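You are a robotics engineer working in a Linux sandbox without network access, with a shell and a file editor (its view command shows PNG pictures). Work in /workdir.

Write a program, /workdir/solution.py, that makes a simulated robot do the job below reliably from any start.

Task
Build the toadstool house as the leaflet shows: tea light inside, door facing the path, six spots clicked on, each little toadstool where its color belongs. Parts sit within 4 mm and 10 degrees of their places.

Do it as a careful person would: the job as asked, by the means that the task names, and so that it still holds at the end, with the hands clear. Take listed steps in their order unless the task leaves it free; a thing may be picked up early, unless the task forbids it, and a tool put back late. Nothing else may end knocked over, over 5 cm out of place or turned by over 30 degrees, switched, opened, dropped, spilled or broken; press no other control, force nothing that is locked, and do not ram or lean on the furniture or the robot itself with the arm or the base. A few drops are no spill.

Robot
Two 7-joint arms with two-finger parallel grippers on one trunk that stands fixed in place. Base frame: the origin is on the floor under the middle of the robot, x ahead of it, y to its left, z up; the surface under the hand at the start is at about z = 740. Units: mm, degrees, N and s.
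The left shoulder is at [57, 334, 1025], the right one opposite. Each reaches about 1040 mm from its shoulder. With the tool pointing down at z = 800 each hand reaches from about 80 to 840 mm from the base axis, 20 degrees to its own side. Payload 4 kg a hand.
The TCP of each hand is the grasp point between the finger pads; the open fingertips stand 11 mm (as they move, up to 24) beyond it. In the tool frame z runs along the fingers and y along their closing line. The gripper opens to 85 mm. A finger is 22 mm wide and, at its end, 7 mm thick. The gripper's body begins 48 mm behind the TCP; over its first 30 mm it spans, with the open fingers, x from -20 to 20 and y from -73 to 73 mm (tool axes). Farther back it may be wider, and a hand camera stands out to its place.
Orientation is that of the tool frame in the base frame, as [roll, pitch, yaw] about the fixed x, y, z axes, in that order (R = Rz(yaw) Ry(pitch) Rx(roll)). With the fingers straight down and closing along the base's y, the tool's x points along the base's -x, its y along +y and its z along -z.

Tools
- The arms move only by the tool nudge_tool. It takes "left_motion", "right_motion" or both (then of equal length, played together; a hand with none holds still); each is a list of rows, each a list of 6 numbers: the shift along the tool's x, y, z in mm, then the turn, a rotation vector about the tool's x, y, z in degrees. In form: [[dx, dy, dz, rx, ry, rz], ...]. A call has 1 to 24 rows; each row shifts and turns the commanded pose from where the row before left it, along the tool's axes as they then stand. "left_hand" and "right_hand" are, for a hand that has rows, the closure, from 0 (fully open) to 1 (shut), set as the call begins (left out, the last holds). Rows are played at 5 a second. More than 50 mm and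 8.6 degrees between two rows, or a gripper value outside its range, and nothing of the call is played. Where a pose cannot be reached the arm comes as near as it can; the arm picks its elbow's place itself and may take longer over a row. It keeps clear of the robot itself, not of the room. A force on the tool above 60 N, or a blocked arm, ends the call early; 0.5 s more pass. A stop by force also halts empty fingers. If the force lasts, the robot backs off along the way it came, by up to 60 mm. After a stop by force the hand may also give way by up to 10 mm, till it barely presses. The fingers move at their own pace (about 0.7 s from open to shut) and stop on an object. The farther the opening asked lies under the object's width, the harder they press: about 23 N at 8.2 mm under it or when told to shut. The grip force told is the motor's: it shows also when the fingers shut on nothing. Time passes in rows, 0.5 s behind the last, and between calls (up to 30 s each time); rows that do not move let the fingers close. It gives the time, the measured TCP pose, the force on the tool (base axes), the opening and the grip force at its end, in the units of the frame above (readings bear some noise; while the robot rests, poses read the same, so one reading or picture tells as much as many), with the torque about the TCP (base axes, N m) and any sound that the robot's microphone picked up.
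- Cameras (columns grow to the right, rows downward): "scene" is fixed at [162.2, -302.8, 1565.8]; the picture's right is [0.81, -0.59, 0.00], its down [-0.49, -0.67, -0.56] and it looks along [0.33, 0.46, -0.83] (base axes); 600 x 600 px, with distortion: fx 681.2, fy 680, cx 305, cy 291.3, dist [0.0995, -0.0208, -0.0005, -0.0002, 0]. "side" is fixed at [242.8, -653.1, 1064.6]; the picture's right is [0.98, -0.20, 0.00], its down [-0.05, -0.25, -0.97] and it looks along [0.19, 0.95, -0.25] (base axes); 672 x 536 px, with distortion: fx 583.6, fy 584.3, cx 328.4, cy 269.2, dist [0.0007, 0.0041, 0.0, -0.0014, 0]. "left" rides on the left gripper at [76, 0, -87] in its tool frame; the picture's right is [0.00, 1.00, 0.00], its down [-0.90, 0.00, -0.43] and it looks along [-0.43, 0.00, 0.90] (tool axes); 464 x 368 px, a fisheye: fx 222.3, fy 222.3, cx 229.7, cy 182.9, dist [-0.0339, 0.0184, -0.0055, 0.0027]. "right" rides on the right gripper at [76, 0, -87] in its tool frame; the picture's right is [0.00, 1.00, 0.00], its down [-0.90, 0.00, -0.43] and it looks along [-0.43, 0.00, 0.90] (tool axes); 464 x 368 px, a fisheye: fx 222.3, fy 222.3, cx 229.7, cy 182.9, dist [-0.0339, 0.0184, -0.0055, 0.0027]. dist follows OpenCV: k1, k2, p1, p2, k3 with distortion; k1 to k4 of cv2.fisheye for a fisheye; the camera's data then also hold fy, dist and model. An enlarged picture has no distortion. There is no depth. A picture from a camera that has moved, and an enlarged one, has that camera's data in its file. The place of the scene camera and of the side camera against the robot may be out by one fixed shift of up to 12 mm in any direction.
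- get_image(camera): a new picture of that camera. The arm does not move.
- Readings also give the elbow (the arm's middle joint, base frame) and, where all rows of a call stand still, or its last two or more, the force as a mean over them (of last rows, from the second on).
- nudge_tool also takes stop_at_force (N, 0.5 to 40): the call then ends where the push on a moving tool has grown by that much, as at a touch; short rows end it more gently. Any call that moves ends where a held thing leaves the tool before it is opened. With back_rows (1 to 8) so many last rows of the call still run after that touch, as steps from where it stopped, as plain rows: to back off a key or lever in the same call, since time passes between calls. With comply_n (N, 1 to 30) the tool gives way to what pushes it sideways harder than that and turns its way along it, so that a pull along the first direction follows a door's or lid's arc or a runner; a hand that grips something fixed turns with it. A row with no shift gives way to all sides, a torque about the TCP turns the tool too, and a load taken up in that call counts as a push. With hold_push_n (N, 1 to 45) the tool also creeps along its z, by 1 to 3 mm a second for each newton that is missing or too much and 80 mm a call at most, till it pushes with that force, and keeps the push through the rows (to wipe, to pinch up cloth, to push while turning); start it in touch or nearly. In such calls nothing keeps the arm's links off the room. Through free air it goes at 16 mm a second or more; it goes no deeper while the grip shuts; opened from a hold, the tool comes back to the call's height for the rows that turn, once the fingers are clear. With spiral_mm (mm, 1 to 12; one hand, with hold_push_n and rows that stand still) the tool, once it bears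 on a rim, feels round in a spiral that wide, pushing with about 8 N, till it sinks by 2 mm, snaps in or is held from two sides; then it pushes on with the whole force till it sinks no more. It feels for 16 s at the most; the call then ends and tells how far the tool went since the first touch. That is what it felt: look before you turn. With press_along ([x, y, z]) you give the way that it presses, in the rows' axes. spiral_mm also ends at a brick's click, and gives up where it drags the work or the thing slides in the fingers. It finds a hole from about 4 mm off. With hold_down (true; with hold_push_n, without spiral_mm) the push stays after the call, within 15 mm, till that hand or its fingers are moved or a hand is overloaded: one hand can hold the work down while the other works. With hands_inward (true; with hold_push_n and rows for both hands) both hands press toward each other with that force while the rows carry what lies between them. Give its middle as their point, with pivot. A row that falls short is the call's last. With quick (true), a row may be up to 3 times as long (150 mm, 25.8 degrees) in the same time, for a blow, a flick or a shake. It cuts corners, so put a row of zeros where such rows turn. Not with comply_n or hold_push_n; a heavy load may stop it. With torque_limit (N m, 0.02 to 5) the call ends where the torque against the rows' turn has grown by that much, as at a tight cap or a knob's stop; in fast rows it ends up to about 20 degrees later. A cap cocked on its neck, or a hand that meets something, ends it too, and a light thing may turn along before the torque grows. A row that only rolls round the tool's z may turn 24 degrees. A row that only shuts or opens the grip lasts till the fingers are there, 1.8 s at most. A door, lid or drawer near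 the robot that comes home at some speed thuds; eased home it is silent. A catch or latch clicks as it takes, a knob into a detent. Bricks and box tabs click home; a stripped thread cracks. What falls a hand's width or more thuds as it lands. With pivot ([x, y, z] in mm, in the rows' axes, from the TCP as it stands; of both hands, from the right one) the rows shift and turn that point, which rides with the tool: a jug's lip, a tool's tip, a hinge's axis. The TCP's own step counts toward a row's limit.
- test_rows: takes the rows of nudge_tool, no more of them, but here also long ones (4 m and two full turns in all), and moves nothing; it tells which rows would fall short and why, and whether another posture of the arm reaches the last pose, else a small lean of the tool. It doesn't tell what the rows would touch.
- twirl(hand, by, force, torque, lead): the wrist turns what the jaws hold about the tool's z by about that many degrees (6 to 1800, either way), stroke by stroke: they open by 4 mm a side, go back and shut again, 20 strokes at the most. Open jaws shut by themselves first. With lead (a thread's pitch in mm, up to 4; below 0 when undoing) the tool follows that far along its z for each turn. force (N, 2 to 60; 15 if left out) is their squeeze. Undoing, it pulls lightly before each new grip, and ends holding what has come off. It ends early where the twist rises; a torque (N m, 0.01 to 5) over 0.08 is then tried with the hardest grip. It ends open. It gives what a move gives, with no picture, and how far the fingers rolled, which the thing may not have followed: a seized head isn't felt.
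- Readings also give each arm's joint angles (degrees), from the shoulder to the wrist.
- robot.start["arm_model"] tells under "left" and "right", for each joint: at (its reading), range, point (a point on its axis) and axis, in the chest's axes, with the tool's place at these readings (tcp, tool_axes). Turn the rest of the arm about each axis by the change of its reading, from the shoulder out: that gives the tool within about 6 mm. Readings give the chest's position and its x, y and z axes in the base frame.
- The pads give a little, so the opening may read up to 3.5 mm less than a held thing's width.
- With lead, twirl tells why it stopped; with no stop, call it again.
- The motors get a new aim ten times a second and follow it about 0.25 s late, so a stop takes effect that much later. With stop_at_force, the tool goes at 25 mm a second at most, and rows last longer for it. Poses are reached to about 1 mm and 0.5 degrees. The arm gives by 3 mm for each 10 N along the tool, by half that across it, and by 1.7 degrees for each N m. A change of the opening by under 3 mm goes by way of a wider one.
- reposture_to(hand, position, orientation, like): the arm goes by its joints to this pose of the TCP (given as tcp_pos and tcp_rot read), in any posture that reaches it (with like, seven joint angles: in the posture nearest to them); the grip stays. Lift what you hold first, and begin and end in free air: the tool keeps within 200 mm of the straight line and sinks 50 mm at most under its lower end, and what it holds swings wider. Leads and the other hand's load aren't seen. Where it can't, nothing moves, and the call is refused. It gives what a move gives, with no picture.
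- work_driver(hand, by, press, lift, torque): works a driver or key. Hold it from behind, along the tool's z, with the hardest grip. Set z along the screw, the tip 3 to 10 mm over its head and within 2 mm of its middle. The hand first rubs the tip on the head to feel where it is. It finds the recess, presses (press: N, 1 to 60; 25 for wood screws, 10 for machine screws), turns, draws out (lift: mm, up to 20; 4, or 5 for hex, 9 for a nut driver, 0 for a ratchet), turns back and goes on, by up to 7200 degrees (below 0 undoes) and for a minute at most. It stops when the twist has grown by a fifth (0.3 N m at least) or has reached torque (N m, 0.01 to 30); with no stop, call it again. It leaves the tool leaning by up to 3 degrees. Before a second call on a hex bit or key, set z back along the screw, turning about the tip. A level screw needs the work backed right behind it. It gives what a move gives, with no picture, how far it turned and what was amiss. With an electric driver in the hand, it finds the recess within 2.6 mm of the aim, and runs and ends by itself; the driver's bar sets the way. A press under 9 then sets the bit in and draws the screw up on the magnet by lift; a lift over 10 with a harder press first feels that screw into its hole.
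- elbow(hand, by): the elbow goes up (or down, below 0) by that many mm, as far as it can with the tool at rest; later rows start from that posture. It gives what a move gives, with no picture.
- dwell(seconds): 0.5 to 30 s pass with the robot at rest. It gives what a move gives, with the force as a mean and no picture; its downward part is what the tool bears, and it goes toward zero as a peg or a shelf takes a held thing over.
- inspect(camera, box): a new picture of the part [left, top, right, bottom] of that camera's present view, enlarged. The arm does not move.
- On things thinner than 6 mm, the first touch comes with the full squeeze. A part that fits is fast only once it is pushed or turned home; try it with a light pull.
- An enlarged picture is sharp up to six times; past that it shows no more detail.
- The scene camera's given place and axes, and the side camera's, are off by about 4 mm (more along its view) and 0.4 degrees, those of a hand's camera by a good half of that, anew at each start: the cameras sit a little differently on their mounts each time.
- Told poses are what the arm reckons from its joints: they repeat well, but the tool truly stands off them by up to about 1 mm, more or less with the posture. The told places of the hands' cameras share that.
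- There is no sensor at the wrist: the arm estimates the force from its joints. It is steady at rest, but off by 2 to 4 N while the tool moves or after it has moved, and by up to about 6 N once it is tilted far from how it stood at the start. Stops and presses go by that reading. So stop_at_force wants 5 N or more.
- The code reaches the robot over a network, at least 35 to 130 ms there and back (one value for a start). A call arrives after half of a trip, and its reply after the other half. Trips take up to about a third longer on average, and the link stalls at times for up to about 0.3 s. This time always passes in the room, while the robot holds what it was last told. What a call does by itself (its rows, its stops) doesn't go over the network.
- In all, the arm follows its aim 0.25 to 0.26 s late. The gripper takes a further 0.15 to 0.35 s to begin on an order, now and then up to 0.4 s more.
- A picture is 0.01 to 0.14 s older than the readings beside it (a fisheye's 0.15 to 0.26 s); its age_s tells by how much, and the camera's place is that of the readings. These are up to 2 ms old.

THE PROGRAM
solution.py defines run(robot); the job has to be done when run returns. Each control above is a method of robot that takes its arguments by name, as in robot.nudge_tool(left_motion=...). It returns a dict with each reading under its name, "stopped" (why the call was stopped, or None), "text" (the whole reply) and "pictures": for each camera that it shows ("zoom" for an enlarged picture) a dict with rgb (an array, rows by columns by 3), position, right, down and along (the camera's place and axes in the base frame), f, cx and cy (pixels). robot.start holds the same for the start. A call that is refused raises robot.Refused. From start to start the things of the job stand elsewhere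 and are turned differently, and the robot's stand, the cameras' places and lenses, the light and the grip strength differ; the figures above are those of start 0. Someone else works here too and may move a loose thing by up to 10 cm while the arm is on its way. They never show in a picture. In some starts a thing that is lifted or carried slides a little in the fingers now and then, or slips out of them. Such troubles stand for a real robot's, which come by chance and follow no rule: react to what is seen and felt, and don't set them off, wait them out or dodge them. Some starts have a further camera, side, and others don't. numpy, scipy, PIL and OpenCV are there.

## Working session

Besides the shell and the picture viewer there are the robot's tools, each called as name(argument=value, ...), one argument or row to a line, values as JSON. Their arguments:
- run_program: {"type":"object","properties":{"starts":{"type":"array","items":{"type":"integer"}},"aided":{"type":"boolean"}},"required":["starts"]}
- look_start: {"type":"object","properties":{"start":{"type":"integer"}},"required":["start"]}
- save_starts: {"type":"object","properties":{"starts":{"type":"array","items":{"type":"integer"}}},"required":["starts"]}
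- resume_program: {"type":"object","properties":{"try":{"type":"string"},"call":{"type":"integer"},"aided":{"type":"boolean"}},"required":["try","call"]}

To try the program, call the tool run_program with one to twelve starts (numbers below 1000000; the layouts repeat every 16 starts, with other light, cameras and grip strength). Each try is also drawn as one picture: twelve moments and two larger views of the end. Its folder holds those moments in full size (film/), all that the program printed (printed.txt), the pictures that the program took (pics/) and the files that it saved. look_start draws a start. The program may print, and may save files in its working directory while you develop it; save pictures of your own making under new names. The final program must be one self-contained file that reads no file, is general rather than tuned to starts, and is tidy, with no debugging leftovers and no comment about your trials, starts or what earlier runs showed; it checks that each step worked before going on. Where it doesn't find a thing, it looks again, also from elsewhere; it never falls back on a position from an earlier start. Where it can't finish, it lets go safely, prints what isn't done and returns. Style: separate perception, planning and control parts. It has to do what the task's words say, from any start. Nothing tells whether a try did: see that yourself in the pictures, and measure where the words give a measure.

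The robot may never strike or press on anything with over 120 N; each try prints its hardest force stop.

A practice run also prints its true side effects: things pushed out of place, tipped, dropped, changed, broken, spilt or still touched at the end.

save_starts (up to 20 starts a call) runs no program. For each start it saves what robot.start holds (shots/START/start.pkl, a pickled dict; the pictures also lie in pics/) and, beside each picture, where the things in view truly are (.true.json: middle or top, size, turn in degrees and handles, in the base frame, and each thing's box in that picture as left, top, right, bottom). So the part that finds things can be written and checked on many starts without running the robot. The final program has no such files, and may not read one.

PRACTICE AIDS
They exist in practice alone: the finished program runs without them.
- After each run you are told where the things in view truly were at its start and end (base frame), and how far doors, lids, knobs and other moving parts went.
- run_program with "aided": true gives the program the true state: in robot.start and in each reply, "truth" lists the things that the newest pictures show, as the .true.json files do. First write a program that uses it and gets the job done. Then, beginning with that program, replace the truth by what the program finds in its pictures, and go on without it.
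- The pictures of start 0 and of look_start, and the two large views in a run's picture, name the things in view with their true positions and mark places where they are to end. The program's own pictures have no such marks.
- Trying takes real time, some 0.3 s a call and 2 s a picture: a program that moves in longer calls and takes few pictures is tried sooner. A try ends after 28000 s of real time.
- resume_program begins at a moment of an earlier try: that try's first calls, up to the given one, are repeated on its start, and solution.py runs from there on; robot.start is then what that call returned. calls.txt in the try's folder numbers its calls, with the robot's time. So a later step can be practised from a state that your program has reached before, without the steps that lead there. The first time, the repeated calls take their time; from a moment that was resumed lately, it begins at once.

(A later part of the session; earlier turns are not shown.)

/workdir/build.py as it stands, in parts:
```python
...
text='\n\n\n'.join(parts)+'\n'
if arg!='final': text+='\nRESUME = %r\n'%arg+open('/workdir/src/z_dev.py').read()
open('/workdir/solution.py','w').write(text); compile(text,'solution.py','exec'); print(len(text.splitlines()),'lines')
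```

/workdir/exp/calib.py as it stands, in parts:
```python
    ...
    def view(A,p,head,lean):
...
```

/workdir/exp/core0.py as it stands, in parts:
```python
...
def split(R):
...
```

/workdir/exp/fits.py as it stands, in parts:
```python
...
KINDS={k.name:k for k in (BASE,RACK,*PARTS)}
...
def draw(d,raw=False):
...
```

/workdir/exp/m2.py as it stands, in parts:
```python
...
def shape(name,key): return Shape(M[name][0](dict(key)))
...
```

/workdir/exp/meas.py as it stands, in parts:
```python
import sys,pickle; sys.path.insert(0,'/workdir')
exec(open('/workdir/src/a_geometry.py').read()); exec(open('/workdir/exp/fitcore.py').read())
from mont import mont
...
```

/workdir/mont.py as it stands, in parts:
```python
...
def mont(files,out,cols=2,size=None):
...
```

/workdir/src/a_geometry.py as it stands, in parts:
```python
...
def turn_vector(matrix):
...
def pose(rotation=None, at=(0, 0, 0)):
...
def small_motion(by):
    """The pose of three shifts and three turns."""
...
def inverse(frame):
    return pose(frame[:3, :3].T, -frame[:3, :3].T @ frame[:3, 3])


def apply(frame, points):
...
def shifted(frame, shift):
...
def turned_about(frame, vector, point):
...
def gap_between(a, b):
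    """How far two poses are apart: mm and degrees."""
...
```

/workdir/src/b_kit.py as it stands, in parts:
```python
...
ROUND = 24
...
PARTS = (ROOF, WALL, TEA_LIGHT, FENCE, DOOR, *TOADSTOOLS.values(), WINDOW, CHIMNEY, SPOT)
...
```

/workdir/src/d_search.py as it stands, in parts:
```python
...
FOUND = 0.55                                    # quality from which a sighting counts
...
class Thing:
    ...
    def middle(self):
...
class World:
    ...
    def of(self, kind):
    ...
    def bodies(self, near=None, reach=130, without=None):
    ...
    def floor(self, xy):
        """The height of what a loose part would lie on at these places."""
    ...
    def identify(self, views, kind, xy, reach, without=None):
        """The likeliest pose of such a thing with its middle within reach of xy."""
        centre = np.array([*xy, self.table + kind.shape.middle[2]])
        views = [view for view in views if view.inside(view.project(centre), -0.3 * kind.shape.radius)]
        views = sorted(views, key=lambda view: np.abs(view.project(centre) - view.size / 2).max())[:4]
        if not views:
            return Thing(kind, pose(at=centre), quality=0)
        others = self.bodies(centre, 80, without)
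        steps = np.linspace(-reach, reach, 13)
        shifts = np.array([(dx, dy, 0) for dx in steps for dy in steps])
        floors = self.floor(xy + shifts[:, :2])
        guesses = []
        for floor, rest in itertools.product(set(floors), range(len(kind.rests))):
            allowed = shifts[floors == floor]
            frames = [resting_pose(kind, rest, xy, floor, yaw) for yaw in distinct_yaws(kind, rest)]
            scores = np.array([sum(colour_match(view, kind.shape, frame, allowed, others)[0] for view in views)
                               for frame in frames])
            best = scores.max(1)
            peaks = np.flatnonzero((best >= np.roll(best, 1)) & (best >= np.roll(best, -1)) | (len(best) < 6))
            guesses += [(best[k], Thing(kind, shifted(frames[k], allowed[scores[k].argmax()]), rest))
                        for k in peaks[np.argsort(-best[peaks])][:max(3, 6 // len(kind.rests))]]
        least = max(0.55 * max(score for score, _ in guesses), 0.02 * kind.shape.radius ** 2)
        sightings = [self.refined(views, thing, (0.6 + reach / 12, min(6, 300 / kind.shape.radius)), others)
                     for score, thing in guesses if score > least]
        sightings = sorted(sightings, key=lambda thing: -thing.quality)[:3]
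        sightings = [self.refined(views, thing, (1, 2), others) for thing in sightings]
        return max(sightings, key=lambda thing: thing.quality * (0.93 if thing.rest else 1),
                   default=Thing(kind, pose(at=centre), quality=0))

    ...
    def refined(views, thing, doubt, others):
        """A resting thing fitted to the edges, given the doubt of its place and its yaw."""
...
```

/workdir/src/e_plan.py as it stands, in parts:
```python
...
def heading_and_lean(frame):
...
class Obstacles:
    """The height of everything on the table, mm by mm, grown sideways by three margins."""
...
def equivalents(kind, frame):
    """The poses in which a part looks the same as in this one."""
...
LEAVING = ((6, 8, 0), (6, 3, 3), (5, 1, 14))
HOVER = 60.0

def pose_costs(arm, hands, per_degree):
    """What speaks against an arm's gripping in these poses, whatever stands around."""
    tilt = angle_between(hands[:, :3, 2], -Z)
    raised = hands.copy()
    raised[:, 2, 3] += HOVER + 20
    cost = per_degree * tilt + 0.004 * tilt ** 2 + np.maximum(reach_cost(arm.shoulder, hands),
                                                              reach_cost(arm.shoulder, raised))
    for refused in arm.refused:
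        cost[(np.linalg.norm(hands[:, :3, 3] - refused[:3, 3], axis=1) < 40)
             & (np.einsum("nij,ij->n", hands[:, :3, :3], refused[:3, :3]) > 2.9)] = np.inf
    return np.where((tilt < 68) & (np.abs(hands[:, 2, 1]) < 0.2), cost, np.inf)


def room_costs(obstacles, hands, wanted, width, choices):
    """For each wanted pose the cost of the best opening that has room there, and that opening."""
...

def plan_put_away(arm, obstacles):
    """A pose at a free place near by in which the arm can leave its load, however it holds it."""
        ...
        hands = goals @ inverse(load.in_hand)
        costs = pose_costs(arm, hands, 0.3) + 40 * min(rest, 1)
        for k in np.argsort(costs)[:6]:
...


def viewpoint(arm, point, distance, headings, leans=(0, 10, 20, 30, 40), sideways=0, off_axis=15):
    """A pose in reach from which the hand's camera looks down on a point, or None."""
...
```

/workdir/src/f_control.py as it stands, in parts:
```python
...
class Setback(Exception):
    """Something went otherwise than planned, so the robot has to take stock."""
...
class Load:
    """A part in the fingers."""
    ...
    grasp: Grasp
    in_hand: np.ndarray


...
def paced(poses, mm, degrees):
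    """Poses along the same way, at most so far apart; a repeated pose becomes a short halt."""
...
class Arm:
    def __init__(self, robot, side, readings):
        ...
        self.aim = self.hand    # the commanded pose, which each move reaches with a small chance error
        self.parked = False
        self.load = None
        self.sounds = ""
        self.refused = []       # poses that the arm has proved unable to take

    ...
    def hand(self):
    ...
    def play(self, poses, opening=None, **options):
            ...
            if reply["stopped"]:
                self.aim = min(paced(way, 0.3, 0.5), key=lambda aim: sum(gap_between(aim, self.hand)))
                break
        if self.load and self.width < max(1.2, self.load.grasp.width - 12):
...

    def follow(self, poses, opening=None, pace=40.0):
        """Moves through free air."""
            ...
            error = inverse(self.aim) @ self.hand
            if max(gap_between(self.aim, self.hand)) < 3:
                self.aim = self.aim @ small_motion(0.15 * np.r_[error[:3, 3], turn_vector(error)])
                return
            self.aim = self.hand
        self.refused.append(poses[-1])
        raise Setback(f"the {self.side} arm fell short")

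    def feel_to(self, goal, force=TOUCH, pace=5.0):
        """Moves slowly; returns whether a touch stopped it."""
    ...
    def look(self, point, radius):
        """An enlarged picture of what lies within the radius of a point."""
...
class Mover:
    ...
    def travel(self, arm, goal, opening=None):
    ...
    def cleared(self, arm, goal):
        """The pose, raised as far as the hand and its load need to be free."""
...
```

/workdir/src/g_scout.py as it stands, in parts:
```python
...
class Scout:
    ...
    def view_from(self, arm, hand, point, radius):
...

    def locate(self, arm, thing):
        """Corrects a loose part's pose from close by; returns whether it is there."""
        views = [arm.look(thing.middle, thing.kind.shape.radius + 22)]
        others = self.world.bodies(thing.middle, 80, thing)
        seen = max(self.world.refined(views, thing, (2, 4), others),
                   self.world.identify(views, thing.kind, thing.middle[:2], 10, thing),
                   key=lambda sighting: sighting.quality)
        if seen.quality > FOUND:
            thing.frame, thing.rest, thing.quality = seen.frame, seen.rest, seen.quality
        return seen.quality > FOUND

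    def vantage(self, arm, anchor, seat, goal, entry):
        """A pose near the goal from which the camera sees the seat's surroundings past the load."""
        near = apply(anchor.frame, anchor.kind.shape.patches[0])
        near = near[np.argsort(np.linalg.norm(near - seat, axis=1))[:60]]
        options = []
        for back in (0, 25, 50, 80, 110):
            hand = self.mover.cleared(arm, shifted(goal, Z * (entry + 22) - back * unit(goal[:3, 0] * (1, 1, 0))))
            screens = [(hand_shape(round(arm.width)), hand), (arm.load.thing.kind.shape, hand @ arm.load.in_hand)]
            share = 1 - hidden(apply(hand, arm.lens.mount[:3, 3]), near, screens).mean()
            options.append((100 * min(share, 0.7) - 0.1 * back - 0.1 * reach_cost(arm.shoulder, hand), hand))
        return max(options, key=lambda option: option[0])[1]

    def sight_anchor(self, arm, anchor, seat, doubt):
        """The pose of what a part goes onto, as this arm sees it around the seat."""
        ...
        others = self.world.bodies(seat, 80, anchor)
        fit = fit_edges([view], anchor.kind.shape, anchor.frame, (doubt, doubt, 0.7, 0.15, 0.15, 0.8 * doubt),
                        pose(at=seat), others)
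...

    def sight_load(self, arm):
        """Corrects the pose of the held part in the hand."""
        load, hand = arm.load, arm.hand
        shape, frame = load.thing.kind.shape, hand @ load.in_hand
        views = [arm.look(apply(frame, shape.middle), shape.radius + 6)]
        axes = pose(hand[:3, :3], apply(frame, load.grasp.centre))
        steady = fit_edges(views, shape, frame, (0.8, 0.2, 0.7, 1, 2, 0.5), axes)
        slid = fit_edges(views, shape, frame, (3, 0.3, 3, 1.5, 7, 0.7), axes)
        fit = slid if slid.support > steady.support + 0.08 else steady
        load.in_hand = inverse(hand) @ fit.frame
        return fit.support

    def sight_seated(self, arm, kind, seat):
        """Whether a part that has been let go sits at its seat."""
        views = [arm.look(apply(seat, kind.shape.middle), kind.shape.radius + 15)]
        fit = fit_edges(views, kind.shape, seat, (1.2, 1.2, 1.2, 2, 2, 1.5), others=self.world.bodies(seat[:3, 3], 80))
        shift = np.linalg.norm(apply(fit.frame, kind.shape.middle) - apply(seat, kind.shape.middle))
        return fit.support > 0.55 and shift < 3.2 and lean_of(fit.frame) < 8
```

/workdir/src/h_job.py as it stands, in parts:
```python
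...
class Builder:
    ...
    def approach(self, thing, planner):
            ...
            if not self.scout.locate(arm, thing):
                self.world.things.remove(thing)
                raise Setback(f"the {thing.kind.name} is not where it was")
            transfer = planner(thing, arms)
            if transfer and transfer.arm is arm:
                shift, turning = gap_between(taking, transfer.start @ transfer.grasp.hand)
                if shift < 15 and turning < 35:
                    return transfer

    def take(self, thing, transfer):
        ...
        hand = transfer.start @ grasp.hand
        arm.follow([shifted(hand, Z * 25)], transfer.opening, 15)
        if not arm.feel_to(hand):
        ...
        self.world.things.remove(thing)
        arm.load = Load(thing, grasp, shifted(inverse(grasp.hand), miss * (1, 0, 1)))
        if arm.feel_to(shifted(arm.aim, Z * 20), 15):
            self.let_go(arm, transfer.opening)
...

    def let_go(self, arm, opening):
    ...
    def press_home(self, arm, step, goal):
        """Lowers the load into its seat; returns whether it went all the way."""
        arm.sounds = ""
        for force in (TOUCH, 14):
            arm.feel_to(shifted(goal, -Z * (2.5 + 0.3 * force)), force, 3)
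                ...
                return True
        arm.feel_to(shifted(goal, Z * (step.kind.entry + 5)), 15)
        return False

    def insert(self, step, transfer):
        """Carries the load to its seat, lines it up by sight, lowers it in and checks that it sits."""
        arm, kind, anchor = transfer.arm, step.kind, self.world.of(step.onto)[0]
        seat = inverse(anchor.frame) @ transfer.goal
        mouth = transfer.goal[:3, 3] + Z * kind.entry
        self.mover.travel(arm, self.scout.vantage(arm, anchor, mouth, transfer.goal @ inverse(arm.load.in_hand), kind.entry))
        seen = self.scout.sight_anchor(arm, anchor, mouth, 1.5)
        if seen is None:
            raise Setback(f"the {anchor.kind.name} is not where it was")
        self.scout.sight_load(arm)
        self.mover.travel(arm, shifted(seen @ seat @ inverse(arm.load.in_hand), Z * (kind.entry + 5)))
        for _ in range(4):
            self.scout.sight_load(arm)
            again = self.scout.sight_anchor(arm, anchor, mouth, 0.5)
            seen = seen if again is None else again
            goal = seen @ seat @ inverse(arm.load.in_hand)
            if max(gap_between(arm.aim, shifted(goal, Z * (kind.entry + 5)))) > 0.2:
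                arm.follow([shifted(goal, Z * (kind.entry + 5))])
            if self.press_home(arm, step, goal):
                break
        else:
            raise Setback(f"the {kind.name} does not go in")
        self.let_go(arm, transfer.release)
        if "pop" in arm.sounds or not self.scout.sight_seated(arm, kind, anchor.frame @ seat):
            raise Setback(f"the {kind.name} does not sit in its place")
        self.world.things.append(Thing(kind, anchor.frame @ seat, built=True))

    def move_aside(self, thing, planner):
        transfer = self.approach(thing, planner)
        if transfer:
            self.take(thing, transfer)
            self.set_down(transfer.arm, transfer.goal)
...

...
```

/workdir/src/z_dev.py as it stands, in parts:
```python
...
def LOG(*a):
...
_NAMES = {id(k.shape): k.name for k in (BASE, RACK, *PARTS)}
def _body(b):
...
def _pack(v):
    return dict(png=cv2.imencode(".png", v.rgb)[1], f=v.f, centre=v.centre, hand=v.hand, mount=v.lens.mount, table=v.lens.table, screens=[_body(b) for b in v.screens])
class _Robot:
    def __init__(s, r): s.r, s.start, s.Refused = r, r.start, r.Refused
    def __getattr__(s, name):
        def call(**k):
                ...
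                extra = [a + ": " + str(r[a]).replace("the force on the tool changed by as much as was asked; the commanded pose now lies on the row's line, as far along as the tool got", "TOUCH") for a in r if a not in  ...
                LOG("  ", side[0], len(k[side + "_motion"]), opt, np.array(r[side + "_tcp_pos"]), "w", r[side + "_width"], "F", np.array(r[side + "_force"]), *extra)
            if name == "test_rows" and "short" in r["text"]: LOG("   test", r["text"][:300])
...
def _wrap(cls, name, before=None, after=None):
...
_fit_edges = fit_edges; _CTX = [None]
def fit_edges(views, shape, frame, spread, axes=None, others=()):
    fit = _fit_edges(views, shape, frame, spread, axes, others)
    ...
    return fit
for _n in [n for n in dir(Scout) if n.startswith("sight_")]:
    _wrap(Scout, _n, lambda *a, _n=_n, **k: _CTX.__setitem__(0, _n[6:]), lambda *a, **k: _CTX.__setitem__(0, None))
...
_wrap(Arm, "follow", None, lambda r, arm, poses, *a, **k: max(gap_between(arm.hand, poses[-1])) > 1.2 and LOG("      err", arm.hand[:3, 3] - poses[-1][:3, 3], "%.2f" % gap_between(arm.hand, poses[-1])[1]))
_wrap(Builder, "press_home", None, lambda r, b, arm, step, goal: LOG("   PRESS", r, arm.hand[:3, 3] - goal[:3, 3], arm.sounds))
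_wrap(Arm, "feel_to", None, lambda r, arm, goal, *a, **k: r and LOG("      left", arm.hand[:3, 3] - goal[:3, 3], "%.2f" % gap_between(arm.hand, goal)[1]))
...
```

```bash
cd /workdir && awk '/STEP 14/{n++} n==1' runs/010_start0/log.txt | cut -c1-170 | head -48; awk '/STEP 16/{n++} n==1' runs/010_start0/log.txt | cut -c1-170 | head -30; python3 exp/fits.py 010_ 73 74 75 77 79 80
```

```text
 279 c163 STEP 14 yellow toadstool
 282 c165    l 10 {'left_hand': 0.49} [656.4 100.1 845.9] w 42.8 F [ 0.  -0.3  0.3]
 283 c166    fit73 locate yellow toadstool True q 0.93 rest 0 [655.76 100.11 759.88] [-0.85  0.29 -0.04] 0.3
 283 c166 take yellow toadstool left cost 2 (w27 g0 tilt 0/0 open 16/6) to [522.24  57.98 752.5 ]
 285 c167    l 4 {'left_hand': 0.49} [655.6 100.1 810.8] w 42.8 F [-0.4  2.1  0.4]
 288 c168    l 6 {'stop_at_force': 8.0} [655.6  99.7 786.3] w 42.8 F [-1.7  1.2  1.7]
 290 c169    l 4 {'left_hand': 1.0} [655.6  99.7 786.6] w 26.8 F [-1.8  1.3  1.8]
 292 c170    l 5 {'stop_at_force': 15} [655.7  99.9 806.1] w 26.8 F [-0.9  0.1  1.6]
 295 c171    l 9 {} [521.9  56.9 830.7] w 25.3 F [-1.6  0.6  1.9]
 296 c172    fit74 anchor garden base sup 0.82 n 365 [ 0.01 -0.09  0.03] [0.04 0.01 0.08]
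 298 c173    fit75 load yellow toadstool sup 0.38 n 251 [-0.9   0.34 -0.46] [-0.69 -0.86  0.01]
 298 c173    fit76 load yellow toadstool sup 0.40 n 258 [ 2.31  0.3  -4.11] [-1.2  -0.36 -0.01]
 300 c174    l 4 {} [522.6  56.7 813.7] w 25.3 F [ 0.8 -0.5  0.7]
 301 c175    fit77 load yellow toadstool sup 0.44 n 257 [-0.13  0.11 -0.01] [-0.33  1.66  0.  ]
 301 c175    fit78 load yellow toadstool sup 0.48 n 262 [ 3.37  0.28 -3.89] [-1.11  0.09 -0.03]
 302 c176    fit79 anchor garden base sup 0.79 n 363 [-0.14  0.09 -0.19] [ 0.04  0.02 -0.  ]
 304 c177    l 2 {} [522.9  56.4 814.2] w 25.3 F [ 0.3  0.6 -0.4]
 307 c178    l 8 {'stop_at_force': 8.0} [523.1  56.8 806.7] w 24.3 F [ 0.  -0.5  0.3] stopped: stopped in row 5 (left hand): TOUCH
 307 c178       left [ 0.4   0.34 13.05] 0.27
 311 c179    l 6 {'stop_at_force': 14} [526.   57.3 803.8] w 23.6 F [-0.2 -1.1  1.8] stopped: stopped in row 6 (left hand): TOUCH
 311 c179       left [ 3.3   0.84 11.95] 0.84
 313 c180    l 3 {'stop_at_force': 15} [526.2  57.7 813.2] w 23.6 F [ 0.2 -0.7 -0.9]
 313 c180    PRESS False [ 3.5   1.24 14.65] 
 315 c181    fit80 load yellow toadstool sup 0.33 n 248 [-1.41  0.12 -0.76] [-0.1   0.06 -0.01]
 315 c181    fit81 load yellow toadstool sup 0.39 n 250 [-1.9   0.27 -0.4 ] [0.03 0.6  0.03]
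 316 c182    fit82 anchor garden base sup 0.79 n 367 [-0.09 -0.05 -0.11] [ 0.03  0.01 -0.01]
 317 c183    l 1 {} [526.8  56.1 813. ] w 23.6 F [-0.5  0.1  0.5]
 318 c184    l 1 {} [523.4  54.8 812.2] w 23.6 F [-1.   1.5 -0.3]
 322 c185    l 8 {'stop_at_force': 8.0} [522.6  55.5 804.2] w 23.6 F [-2.   0.1  2.8] stopped: stopped in row 5 (left hand): TOUCH
 322 c185       left [-0.46  0.41 11.25] 0.17
 325 c186    l 6 {'stop_at_force': 14} [522.7  55.2 804. ] w 23.6 F [-1.7  1.3  3. ] stopped: stopped in row 5 (left hand): TOUCH
 325 c186       left [-0.36  0.11 12.85] 0.17
 327 c187    l 3 {'stop_at_force': 15} [522.5  55.4 812.3] w 23.6 F [-2.5  2.4  0.1]
 327 c187    PRESS False [-0.56  0.31 14.45] 
 328 c188    fit83 load yellow toadstool sup 0.41 n 249 [-0.19  0.17 -0.11] [-0.21  0.33  0.01]
 328 c188    fit84 load yellow toadstool sup 0.46 n 266 [-0.34  0.2  -0.14] [-0.93  5.43  0.01]
 330 c189    fit85 anchor garden base sup 0.79 n 359 [-0.06 -0.04 -0.11] [0.03 0.01 0.01]
 331 c190    l 1 {} [523.3  54.3 811.9] w 23.6 F [-1.4  2.6 -1.1]
 334 c191    l 8 {'stop_at_force': 8.0} [522.6  54.7 804.1] w 23.6 F [-2.3  1.5  2.1] stopped: stopped in row 6 (left hand): TOUCH
 334 c191       left [-0.58 -0.13 11.28] 0.26
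 337 c192    l 6 {'stop_at_force': 14} [522.8  54.6 804.1] w 23.6 F [-2.6  1.4  2.6] stopped: stopped in row 5 (left hand): TOUCH
 337 c192       left [-0.38 -0.23 13.08] 0.27
 339 c193    l 3 {'stop_at_force': 15} [522.6  55.2 811.7] w 23.6 F [-3.   1.3  2.1]
 339 c193    PRESS False [-0.58  0.37 13.98] 
 341 c194    fit86 load yellow toadstool sup 0.38 n 255 [ 0.03  0.13 -0.08] [0.19 1.15 0.01]
 341 c194    fit87 load yellow toadstool sup 0.46 n 263 [ 4.72  0.27 -5.23] [-0.8   0.05 -0.01]
 342 c195    fit88 anchor garden base sup 0.78 n 360 [-0.02 -0.05 -0.08] [ 0.03  0.02 -0.03]
 343 c196    l 1 {} [523.3  55.4 812. ] w 23.6 F [-2.4 -0.2  2.3]
 692 c320 STEP 16 fence
 696 c322    l 17 {'left_hand': 0.74} [ 516.  -159.4  848.5] w 22.0 F [-1.3  1.5 -0.4]
 696 c322       err [ 1.06 -0.46 -0.75] 0.29
 698 c323    fit108 locate fence True q 0.61 rest 0 [ 518.01 -154.89  772.12] [ 2.79  6.89 10.06] 2.2
 698 c323 take fence left cost 15 (w6 g0 tilt 10/10 open 16/6) to [409.96 200.02 752.47]
 699 c324    l 3 {'left_hand': 0.74} [ 519.  -152.3  823.1] w 22.0 F [-1.6 -0.2  0.7]
 699 c324       err [ 1.16 -0.26 -1.21] 0.36
 701 c325    l 6 {'stop_at_force': 8.0} [ 518.6 -152.5  798.5] w 22.0 F [-2.   0.1  2.2]
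 703 c326    l 4 {'left_hand': 1.0} [ 518.9 -152.3  798.5] w 6.8 F [-0.9 -0.1  0.7]
 706 c327    l 5 {'stop_at_force': 15} [ 519.1 -152.   819.4] w 6.8 F [-1.2 -0.4 -1.7]
 713 c328    l 15 {} [410.5 202.1 832.2] w 6.8 F [-0.6 -2.   1.2]
 714 c329    fit109 anchor garden base sup 0.71 n 321 [ 0.27 -0.33 -0.12] [-0.   -0.01  0.34]
 716 c330    fit110 load fence sup 0.49 n 195 [0.82 0.15 0.32] [-0.9  -1.06  0.15]
 716 c330    fit111 load fence sup 0.57 n 175 [-2.57  0.07 -2.33] [-0.92 -0.1   0.09]
 718 c331    l 5 {} [410.4 199.5 813. ] w 6.8 F [-0.1 -0.9  0.9]
 719 c332    fit112 load fence sup 0.56 n 175 [-0.14  0.04 -0.03] [ 0.   -0.24  0.03]
 719 c332    fit113 load fence sup 0.60 n 170 [-0.95  0.07 -0.51] [-0.03  1.72  0.05]
 721 c333    fit114 anchor garden base sup 0.66 n 300 [ 0.21  0.13 -0.34] [ 0.01 -0.01  0.01]
 722 c334    l 1 {} [410.4 199.5 813. ] w 6.8 F [ 0.7 -1.1  0.8]
 725 c335    l 8 {'stop_at_force': 8.0} [410.5 199.4 811.4] w 6.8 F [-0.1 -0.7  1.1] stopped: stopped in row 3 (left hand): TOUCH
 725 c335       left [ 0.38 -0.11 17.95] 0.34
 728 c336    l 8 {'stop_at_force': 14} [410.6 199.4 811.4] w 6.8 F [-0.2 -1.1  1. ] stopped: stopped in row 4 (left hand): TOUCH
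 728 c336       left [ 0.48 -0.11 19.75] 0.34
 730 c337    l 2 {'stop_at_force': 15} [410.3 199.3 812.7] w 6.8 F [-0.8 -0.9 -0.3]
 730 c337    PRESS False [ 0.18 -0.21 14.35] 
 731 c338    fit115 load fence sup 0.56 n 174 [-0.02  0.    0.  ] [-0.05 -0.06  0.04]
 731 c338    fit116 load fence sup 0.59 n 170 [-0.83  0.03 -0.4 ] [-0.14  1.97  0.06]
 732 c339    fit117 anchor garden base sup 0.66 n 292 [ 0.29 -0.48 -0.53] [ 0. -0.  0.]
 733 c340    l 1 {} [410.3 199.4 812.7] w 6.8 F [-1.  -0.7 -0.6]
 736 c341    l 8 {'stop_at_force': 8.0} [410.8 199.4 811.5] w 6.8 F [-1.3  0.   0.1] stopped: stopped in row 3 (left hand): TOUCH
```

View /tmp/o.png

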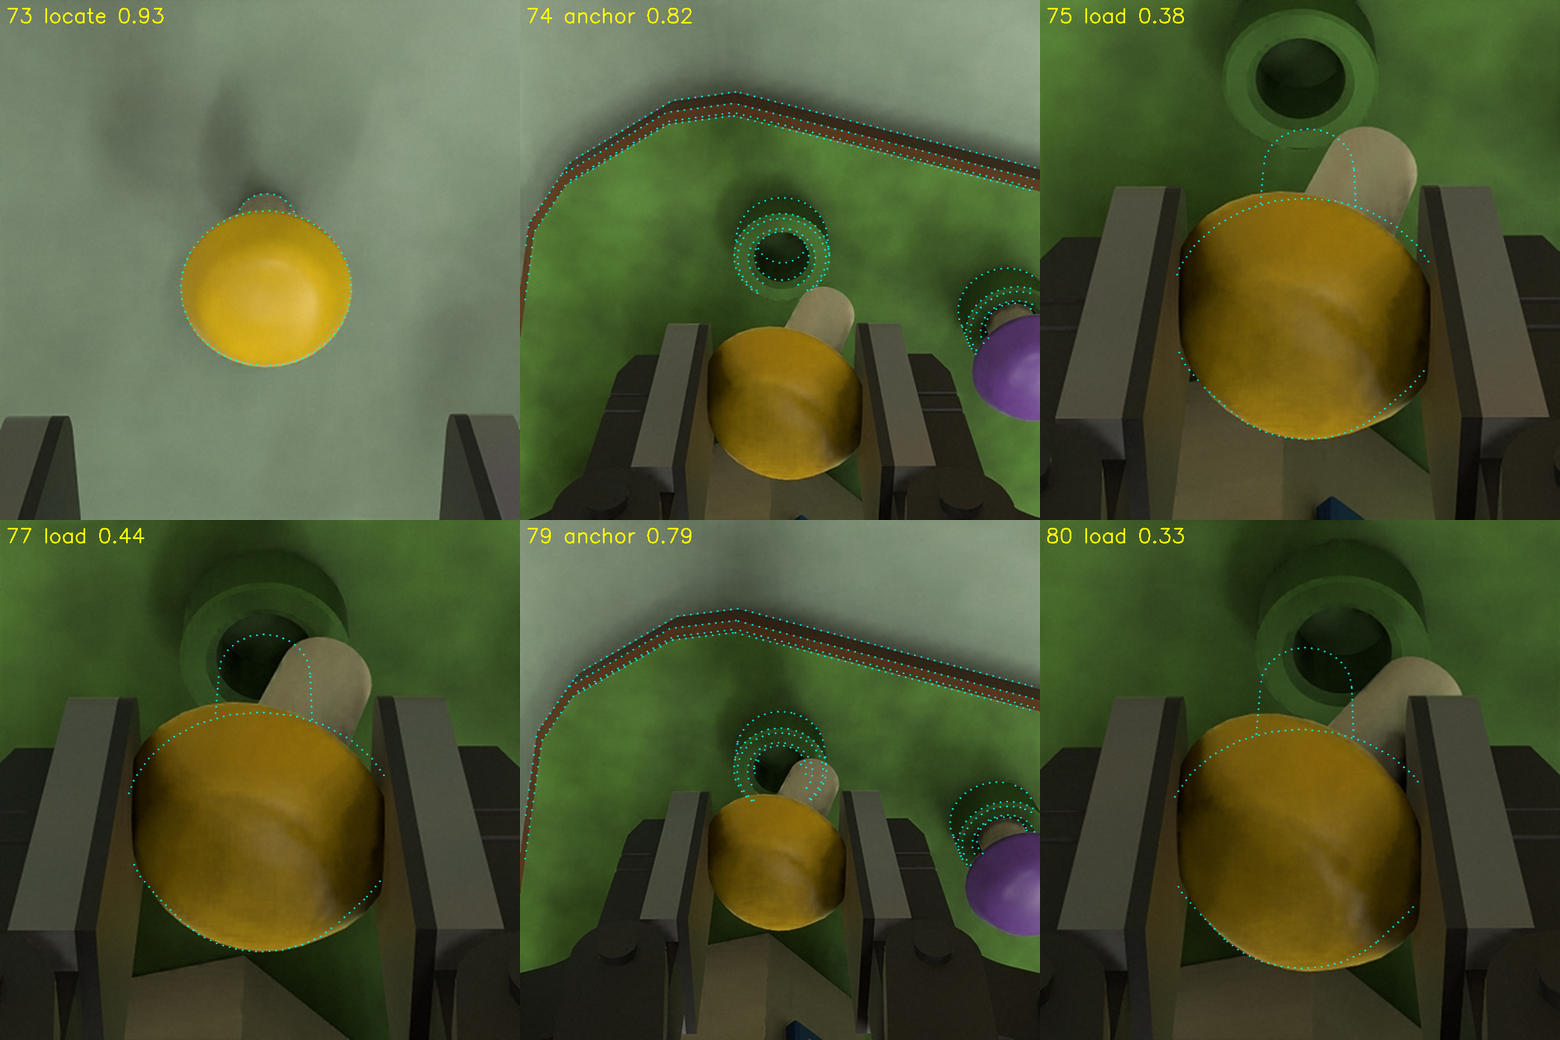

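```bash
cd /workdir && python3 - <<'EOF'
p='src/a_geometry.py'; s=open(p).read()
s=s.replace("    return pose(frame[:3, :3].T, -frame[:3, :3].T @ frame[:3, 3])","    return np.linalg.inv(frame)")
open(p,'w').write(s)
p='src/d_search.py'; s=open(p).read()
s=s.replace("floors = self.floor(xy + shifts[:, :2])","floors = self.floor(xy + shifts[:, :2]) if kind in PARTS else np.full(len(shifts), self.table)")
s+='''

def fit_held(view, kind, frame, pivot):
    """The pose of a part between the pads, where it may have slid or turned about the pivot."""
    def fitted(start, spread):
        return fit_edges([view], kind.shape, start, spread, pose(view.hand[:3, :3], apply(start, pivot)))

    steady = fitted(frame, (0.8, 0.2, 0.7, 1, 2, 0.5))
    if steady.support > 0.8:
        return steady
    rolls = (0, 14, -14, 28, -28) if kind.symmetry == ROUND else (0,)
    pitches = (0, 15, -15, 30, -30) if steady.support < 0.7 else (0,)
    shifts = (0, 6, -6) if steady.support < 0.7 and len(rolls) == 1 else (0,)
    starts = [shifted(turned_about(frame, view.hand[:3, :3] @ (roll, pitch, 0), apply(frame, pivot)), shift * view.hand[:3, 0])
              for roll, pitch, shift in itertools.product(rolls, pitches, shifts)]
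    fits = sorted((fitted(start, (2.5, 0.5, 2.5, len(rolls), 5, 0.7)) for start in starts), key=lambda fit: -fit.support)
    for spread in ((1.5, 0.4, 2, 0.6 * len(rolls), 3, 0.5), (0.8, 0.2, 1, 1, 2, 0.5)):
        fits = [fitted(fit.frame, spread) for fit in fits[:4]]
    slid = max(fits, key=lambda fit: fit.support)
    return slid if slid.support > steady.support + 0.08 else steady
'''
open(p,'w').write(s)
EOF
cat > /tmp/t.py <<'EOF'
exec(open('/workdir/exp/fits.py').read().split("if __name__")[0])
F=fits('010_'); ims=[]
for n in (75,77,80,83,110,112):
    d=F[n]; k=KINDS[d['kind']]; t=time.time(); piv=np.array(k.grips[0].centre,float)
    f=fit_held(d['views'][0],k,d['frame'],piv); h=d['views'][0].hand
    print(n,'%.2f %.1fs'%(f.support,time.time()-t),apply(inverse(h)@f.frame,piv),apply(inverse(h)@d['frame'],piv),(inverse(h)@f.frame)[:3,2]); d['fit'],d['support']=f.frame,f.support; ims.append(draw(d))
mont(ims,'/tmp/o.png',3,450)
print([(d['n'],d['kind'][:4],round(float(d['support']),2)) for d in F.values() if d['ctx']=='load'][::2])
EOF
OMP_NUM_THREADS=1 python3 /tmp/t.py
```

```text
75 0.91 1.1s [ 0.37 -0.04 14.34] [-0.36  0.   16.52] [ 0.01 -0.27 -0.96]
77 0.92 0.9s [ 0.42 -0.02 14.23] [-1.26  0.34 16.06] [ 0.01 -0.27 -0.96]
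80 0.89 1.1s [ 0.33  0.22 11.93] [-1.39  0.45 16.05] [ 0.01 -0.46 -0.89]
83 0.88 1.1s [ 0.41  0.21 11.79] [-2.8   0.57 15.3 ] [ 0.02 -0.46 -0.89]
110 0.78 0.6s [ 5.98 -0.03 16.68] [-0.21  0.   15.59] [ 0.18 -0.01 -0.98]
112 0.74 0.6s [ 6.66 -0.01 15.95] [-2.78  0.07 13.26] [ 0.16 -0.   -0.99]
[(3, 'roof', 0.91), (5, 'roof', 0.89), (11, 'spot', 0.89), (13, 'spot', 0.86), (19, 'spot', 0.77), (21, 'spot', 0.77), (27, 'spot', 0.86), (29, 'spot', 0.83), (35, 'spot', 0.75), (37, 'spot', 0.76), (43, 'spot', 0.74), (45, 'spot', 0.72), (51, 'spot', 0.87), (53, 'spot', 0.84), (59, 'chim', 0.84), (61, 'chim', 0.88), (67, 'purp', 0.9), (69, 'purp', 0.88), (75, 'yell', 0.91), (77, 'yell', 0.92), (80, 'yell', 0.89), (83, 'yell', 0.88), (86, 'yell', 0.38), (89, 'yell', 0.32), (94, 'yell', 0.65), (96, 'yell', 0.66), (102, 'oran', 0.85), (104, 'oran', 0.9), (110, 'fenc', 0.78), (112, 'fenc', 0.74), (115, 'fenc', 0.56), (118, 'fenc', 0.55), (121, 'fenc', 0.53), (124, 'fenc', 0.52), (128, 'fenc', 0.81), (132, 'fenc', 0.79)]
```

View /tmp/o.png

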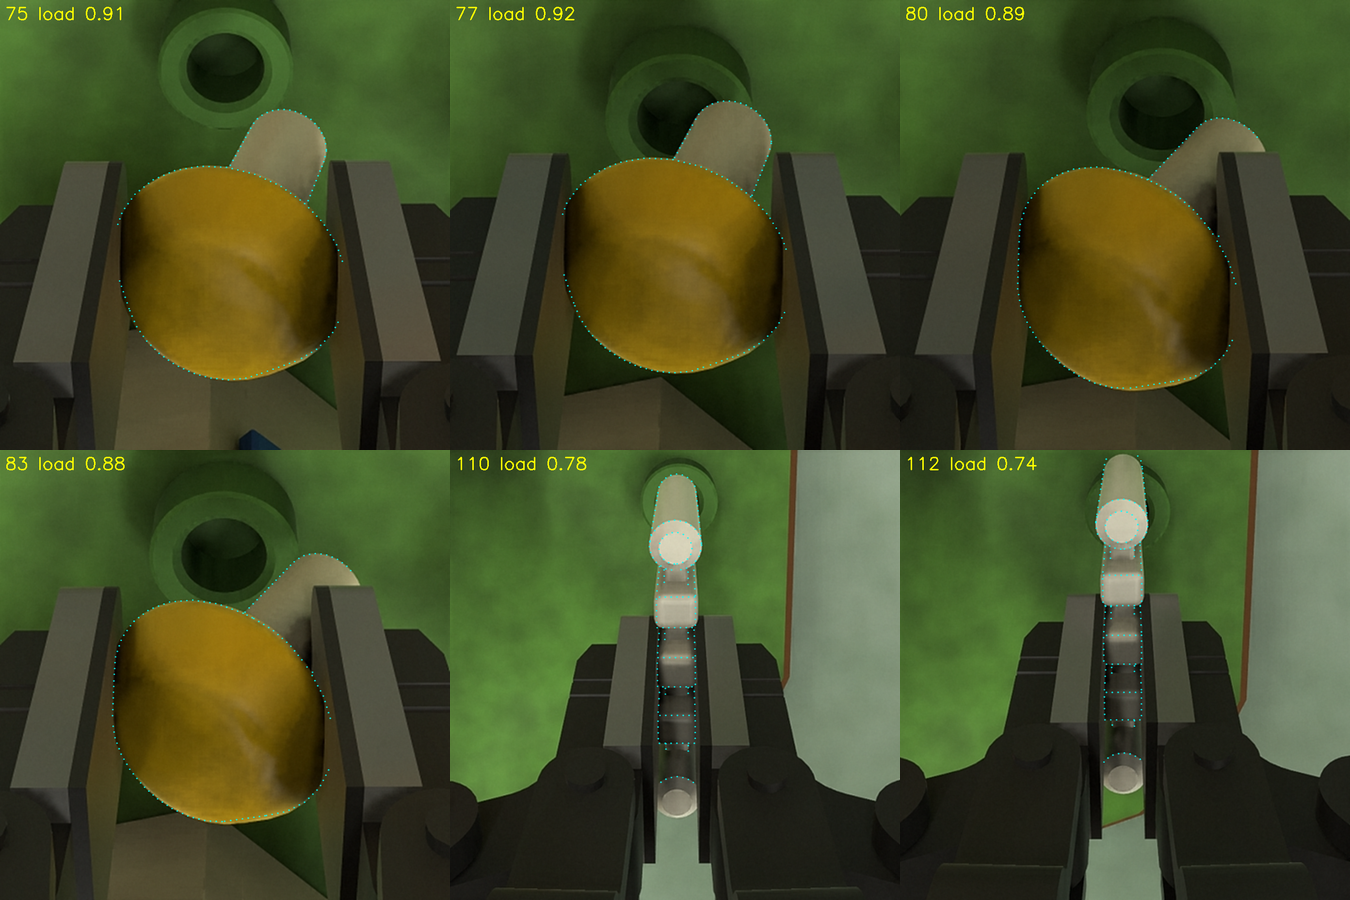

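```bash
cd /workdir && python3 - <<'EOF'
p='src/d_search.py'; s=open(p).read()
s=s.replace("steady = fitted(frame, (0.8, 0.2, 0.7, 1, 2, 0.5))","steady = fitted(frame, (0.8, 0.2, 0.4, 1, 2, 0.5))")
open(p,'w').write(s)

p='src/f_control.py'; s=open(p).read()
s=s.replace('''    in_hand: np.ndarray
''','''    in_hand: np.ndarray         # its pose in the hand as last seen
    expected: np.ndarray        # and as taken, or as seen after it last slid
''')
s=s.replace('''        self.parked = False
        self.load = None
''','''        self.fixes = 1          # how many readings have gone into the aim
        self.parked = False
        self.load = None
''')
s=s.replace('''                self.aim = min(paced(way, 0.3, 0.5), key=lambda aim: sum(gap_between(aim, self.hand)))
''','''                self.aim, self.fixes = self.hand, 1
''')
s=s.replace('''            if max(gap_between(self.aim, self.hand)) < 3:
                self.aim = self.aim @ small_motion(0.15 * np.r_[error[:3, 3], turn_vector(error)])
                return
            self.aim = self.hand
''','''            if max(gap_between(self.aim, self.hand)) < 3:
                self.fixes = min(self.fixes + 1, 4)
                self.aim = self.aim @ small_motion(np.r_[error[:3, 3], turn_vector(error)] / self.fixes)
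                return
            self.aim, self.fixes = self.hand, 1
''')
open(p,'w').write(s)

p='src/e_plan.py'; s=open(p).read()
s=s.replace('''def pose_costs(arm, hands, per_degree):''','''def pose_costs(arm, hands, per_degree, skew=0.2):''')
s=s.replace("(np.abs(hands[:, 2, 1]) < 0.2)","(np.abs(hands[:, 2, 1]) < skew)")
s=s.replace('''def plan_put_away(''','''def plan_leaving(arm, obstacles, goals):
    """For a load that has slid: the best of the goals and the opening to leave it with, or None."""
    hands = goals @ inverse(arm.load.in_hand)
    costs = pose_costs(arm, hands, 0.3, 0.55) + [0.05 * gap_between(hand, arm.hand)[1] for hand in hands]
    room, releases = room_costs(obstacles, hands, np.isfinite(costs), round(arm.width), LEAVING)
    best = np.argmin(costs + room)
    return (goals[best], releases[best]) if np.isfinite(costs[best] + room[best]) else None


def plan_put_away(''')
s=s.replace("costs = pose_costs(arm, hands, 0.3) + 40 * min(rest, 1)","costs = pose_costs(arm, hands, 0.3, 0.55) + 40 * min(rest, 1)")
open(p,'w').write(s)

p='src/g_scout.py'; s=open(p).read()
a=s.index("    def sight_load("); b=s.index("    def sight_seated(")
s=s[:a]+'''    def sight_load(self, arm):
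        """Corrects the pose of the held part in the hand; returns whether it has slid."""
        load, hand = arm.load, arm.hand
        kind, frame = load.thing.kind, hand @ load.expected
        fit = fit_held(arm.look(apply(frame, kind.shape.middle), kind.shape.radius + 9), kind, frame, load.grasp.centre)
        if fit.support < 0.45:
            return True
        load.in_hand = inverse(hand) @ fit.frame
        shift, turning = gap_between(*[frame @ pose(at=load.grasp.centre) for frame in (load.expected, load.in_hand)])
        if shift > 1.8 or turning > 3.5:
            load.expected = load.in_hand
        return load.expected is load.in_hand

'''+s[b:]
s=s.replace("(doubt, doubt, 0.7, 0.15, 0.15, 0.8 * doubt)","(doubt, doubt, 0.5, 0.15, 0.15, 0.8 * doubt)")
a=s.index("    def locate("); b=s.index("    def vantage(")
s=s[:a]+'''    def locate(self, arm, thing):
        """Corrects a loose part's pose from close by; returns whether it is there."""
        others, radius = self.world.bodies(thing.middle, 80, thing), thing.kind.shape.radius + 22
        views = [arm.look(thing.middle, radius)]
        for turning in (70, None):
            seen = max(self.world.refined(views, thing, (2, 4), others),
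                       self.world.identify(views, thing.kind, thing.middle[:2], 10, thing),
                       key=lambda sighting: sighting.quality)
            if seen.quality > 0.72 or seen.quality < 0.3 or turning is None:
                break
            heading = heading_and_lean(arm.hand)[0]
            hand = viewpoint(arm, thing.middle, 170, (heading + turning, heading - turning))
            if hand is not None:
                views.append(self.view_from(arm, self.mover.cleared(arm, hand), thing.middle, radius))
        if seen.quality > FOUND + 0.05:
            thing.frame, thing.rest, thing.quality = seen.frame, seen.rest, seen.quality
            return True
        self.world.things.remove(thing)
        self.world.mistaken.append(thing)
        return False

'''+s[b:]
s=s.replace('''        shift = np.linalg.norm(apply(fit.frame, kind.shape.middle) - apply(seat, kind.shape.middle))
        return fit.support > 0.55 and shift < 3.2 and''','''        shift = np.linalg.norm(apply(fit.frame, kind.shape.middle) - apply(seat, kind.shape.middle))
        return fit.support > 0.55 and shift < 3.5 and''')
open(p,'w').write(s)

p='src/h_job.py'; s=open(p).read()
s=s.replace("                self.world.things.remove(thing)\n                raise","                raise")
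s=s.replace("shift, turning = gap_between(taking, transfer.start @ transfer.grasp.hand)","shift, turning = gap_between(arm.hand, shifted(transfer.start @ transfer.grasp.hand, Z * HOVER))")
s=s.replace("if shift < 15 and turning < 35:","if shift < 12 and turning < 20:")
s=s.replace("arm.follow([shifted(hand, Z * 25)], transfer.opening, 15)","arm.follow([shifted(hand, Z * HOVER), shifted(hand, Z * 25)], transfer.opening, 15)")
s=s.replace('''        arm.load = Load(thing, grasp, shifted(inverse(grasp.hand), miss * (1, 0, 1)))
''','''        in_hand = shifted(inverse(grasp.hand), miss * (1, 0, 1))
        arm.load = Load(thing, grasp, in_hand, in_hand)
''')
a=s.index("    def insert("); b=s.index("    def move_aside(")
s=s[:a]+'''    def insert(self, step, transfer):
        """Carries the load to its seat, lines it up by sight, lowers it in and checks that it sits."""
        arm, kind, anchor = transfer.arm, step.kind, self.world.of(step.onto)[0]
        seat, release = inverse(anchor.frame) @ transfer.goal, transfer.release
        mouth = transfer.goal[:3, 3] + Z * kind.entry
        self.mover.travel(arm, self.scout.vantage(arm, anchor, mouth, transfer.goal @ inverse(arm.load.in_hand), kind.entry))
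        seen = self.scout.sight_anchor(arm, anchor, mouth, 1.5)
        if seen is None:
            raise Setback(f"the {anchor.kind.name} is not where it was")
        for _ in range(8):
            if self.scout.sight_load(arm):
                leaving = plan_leaving(arm, Obstacles(self.world), equivalents(kind, anchor.frame @ seat))
                if leaving is None:
                    raise Setback(f"the {kind.name} has slid too far in the fingers")
                seat, release = inverse(anchor.frame) @ leaving[0], leaving[1]
            ready = shifted(seen @ seat @ inverse(arm.load.in_hand), Z * (kind.entry + 5))
            if max(gap_between(arm.aim, ready)) > 3:
                self.mover.travel(arm, ready)
                continue
            again = self.scout.sight_anchor(arm, anchor, mouth, 0.5)
            seen = seen if again is None else again
            if self.press_home(arm, step, seen @ seat @ inverse(arm.load.in_hand)):
                break
        else:
            raise Setback(f"the {kind.name} does not go in")
        self.let_go(arm, release)
        if "pop" in arm.sounds or not self.scout.sight_seated(arm, kind, anchor.frame @ seat):
            raise Setback(f"the {kind.name} does not sit in its place")
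        self.world.things.append(Thing(kind, anchor.frame @ seat, built=True))

'''+s[b:]
s=s.replace('''        arm.sounds = ""
        for force''','''        ready = shifted(goal, Z * (step.kind.entry + 5))
        arm.follow([ready])
        arm.sounds = ""
        for force''').replace("arm.feel_to(shifted(goal, Z * (step.kind.entry + 5)), 15)","arm.feel_to(ready, 15)")
open(p,'w').write(s)

p='src/z_dev.py'; s=open(p).read()
s=s.replace('''                LOG("  ", side[0]''','''                H = pose(Rotation.from_euler("xyz", r[side + "_tcp_rot"], degrees=True).as_matrix(), r[side + "_tcp_pos"])
                C = _CHAIN.get(side)
                for row in k[side + "_motion"] if C is not None else (): C = C @ small_motion(np.array(row))
                C = _CHAIN[side] = H if C is None or r["stopped"] else C
                extra.append("chain %s %s" % (np.round(H[:3, 3] - C[:3, 3], 1), np.round(turn_vector(H @ inverse(C)), 1)))
                LOG("  ", side[0]''').replace("class _Robot:","_CHAIN = {}\nclass _Robot:")
a=s.index("def fit_edges("); b=s.index("for _n in [")
s=s[:a]+'''def _record(views, shape, frame, spread, axes, others, fit, **more):
    ax = pose(at=frame[:3, 3]) if axes is None else axes
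    d = inverse(ax) @ fit.frame @ inverse(frame) @ ax
    _N["fit"] += 1
    LOG("   fit%d" % _N["fit"], _CTX[0], _NAMES.get(id(shape)), "sup %.2f n %d" % (fit.support, fit.samples), d[:3, 3], turn_vector(d))
    with open("fits.pkl", "ab") as f:
        pickle.dump(dict(n=_N["fit"], ctx=_CTX[0], views=[_pack(v) for v in views], kind=_NAMES.get(id(shape)), frame=frame, spread=spread, axes=axes, others=[_body(b) for b in others], fit=fit.frame, support=fit.support, **more), f)
def fit_edges(views, shape, frame, spread, axes=None, others=()):
    fit = _fit_edges(views, shape, frame, spread, axes, others)
    if _CTX[0] and _CTX[0] != "load": _record(views, shape, frame, spread, axes, others, fit)
    return fit
_fit_held = fit_held
def fit_held(view, kind, frame, pivot):
    fit = _fit_held(view, kind, frame, pivot)
    _record([view], kind.shape, frame, None, pose(view.hand[:3, :3], apply(frame, pivot)), (), fit, pivot=pivot)
    return fit
'''+s[b:]
s=s.replace('''_wrap(Builder, "press_home", None, lambda r, b, arm, step, goal: LOG("   PRESS", r, arm.hand[:3, 3] - goal[:3, 3], arm.sounds))''','''_wrap(Builder, "press_home", None, lambda r, b, arm, step, goal: LOG("   PRESS", r, arm.hand[:3, 3] - goal[:3, 3], arm.sounds))''')
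open(p,'w').write(s)
EOF
python3 build.py
```

```text
1802 lines
```

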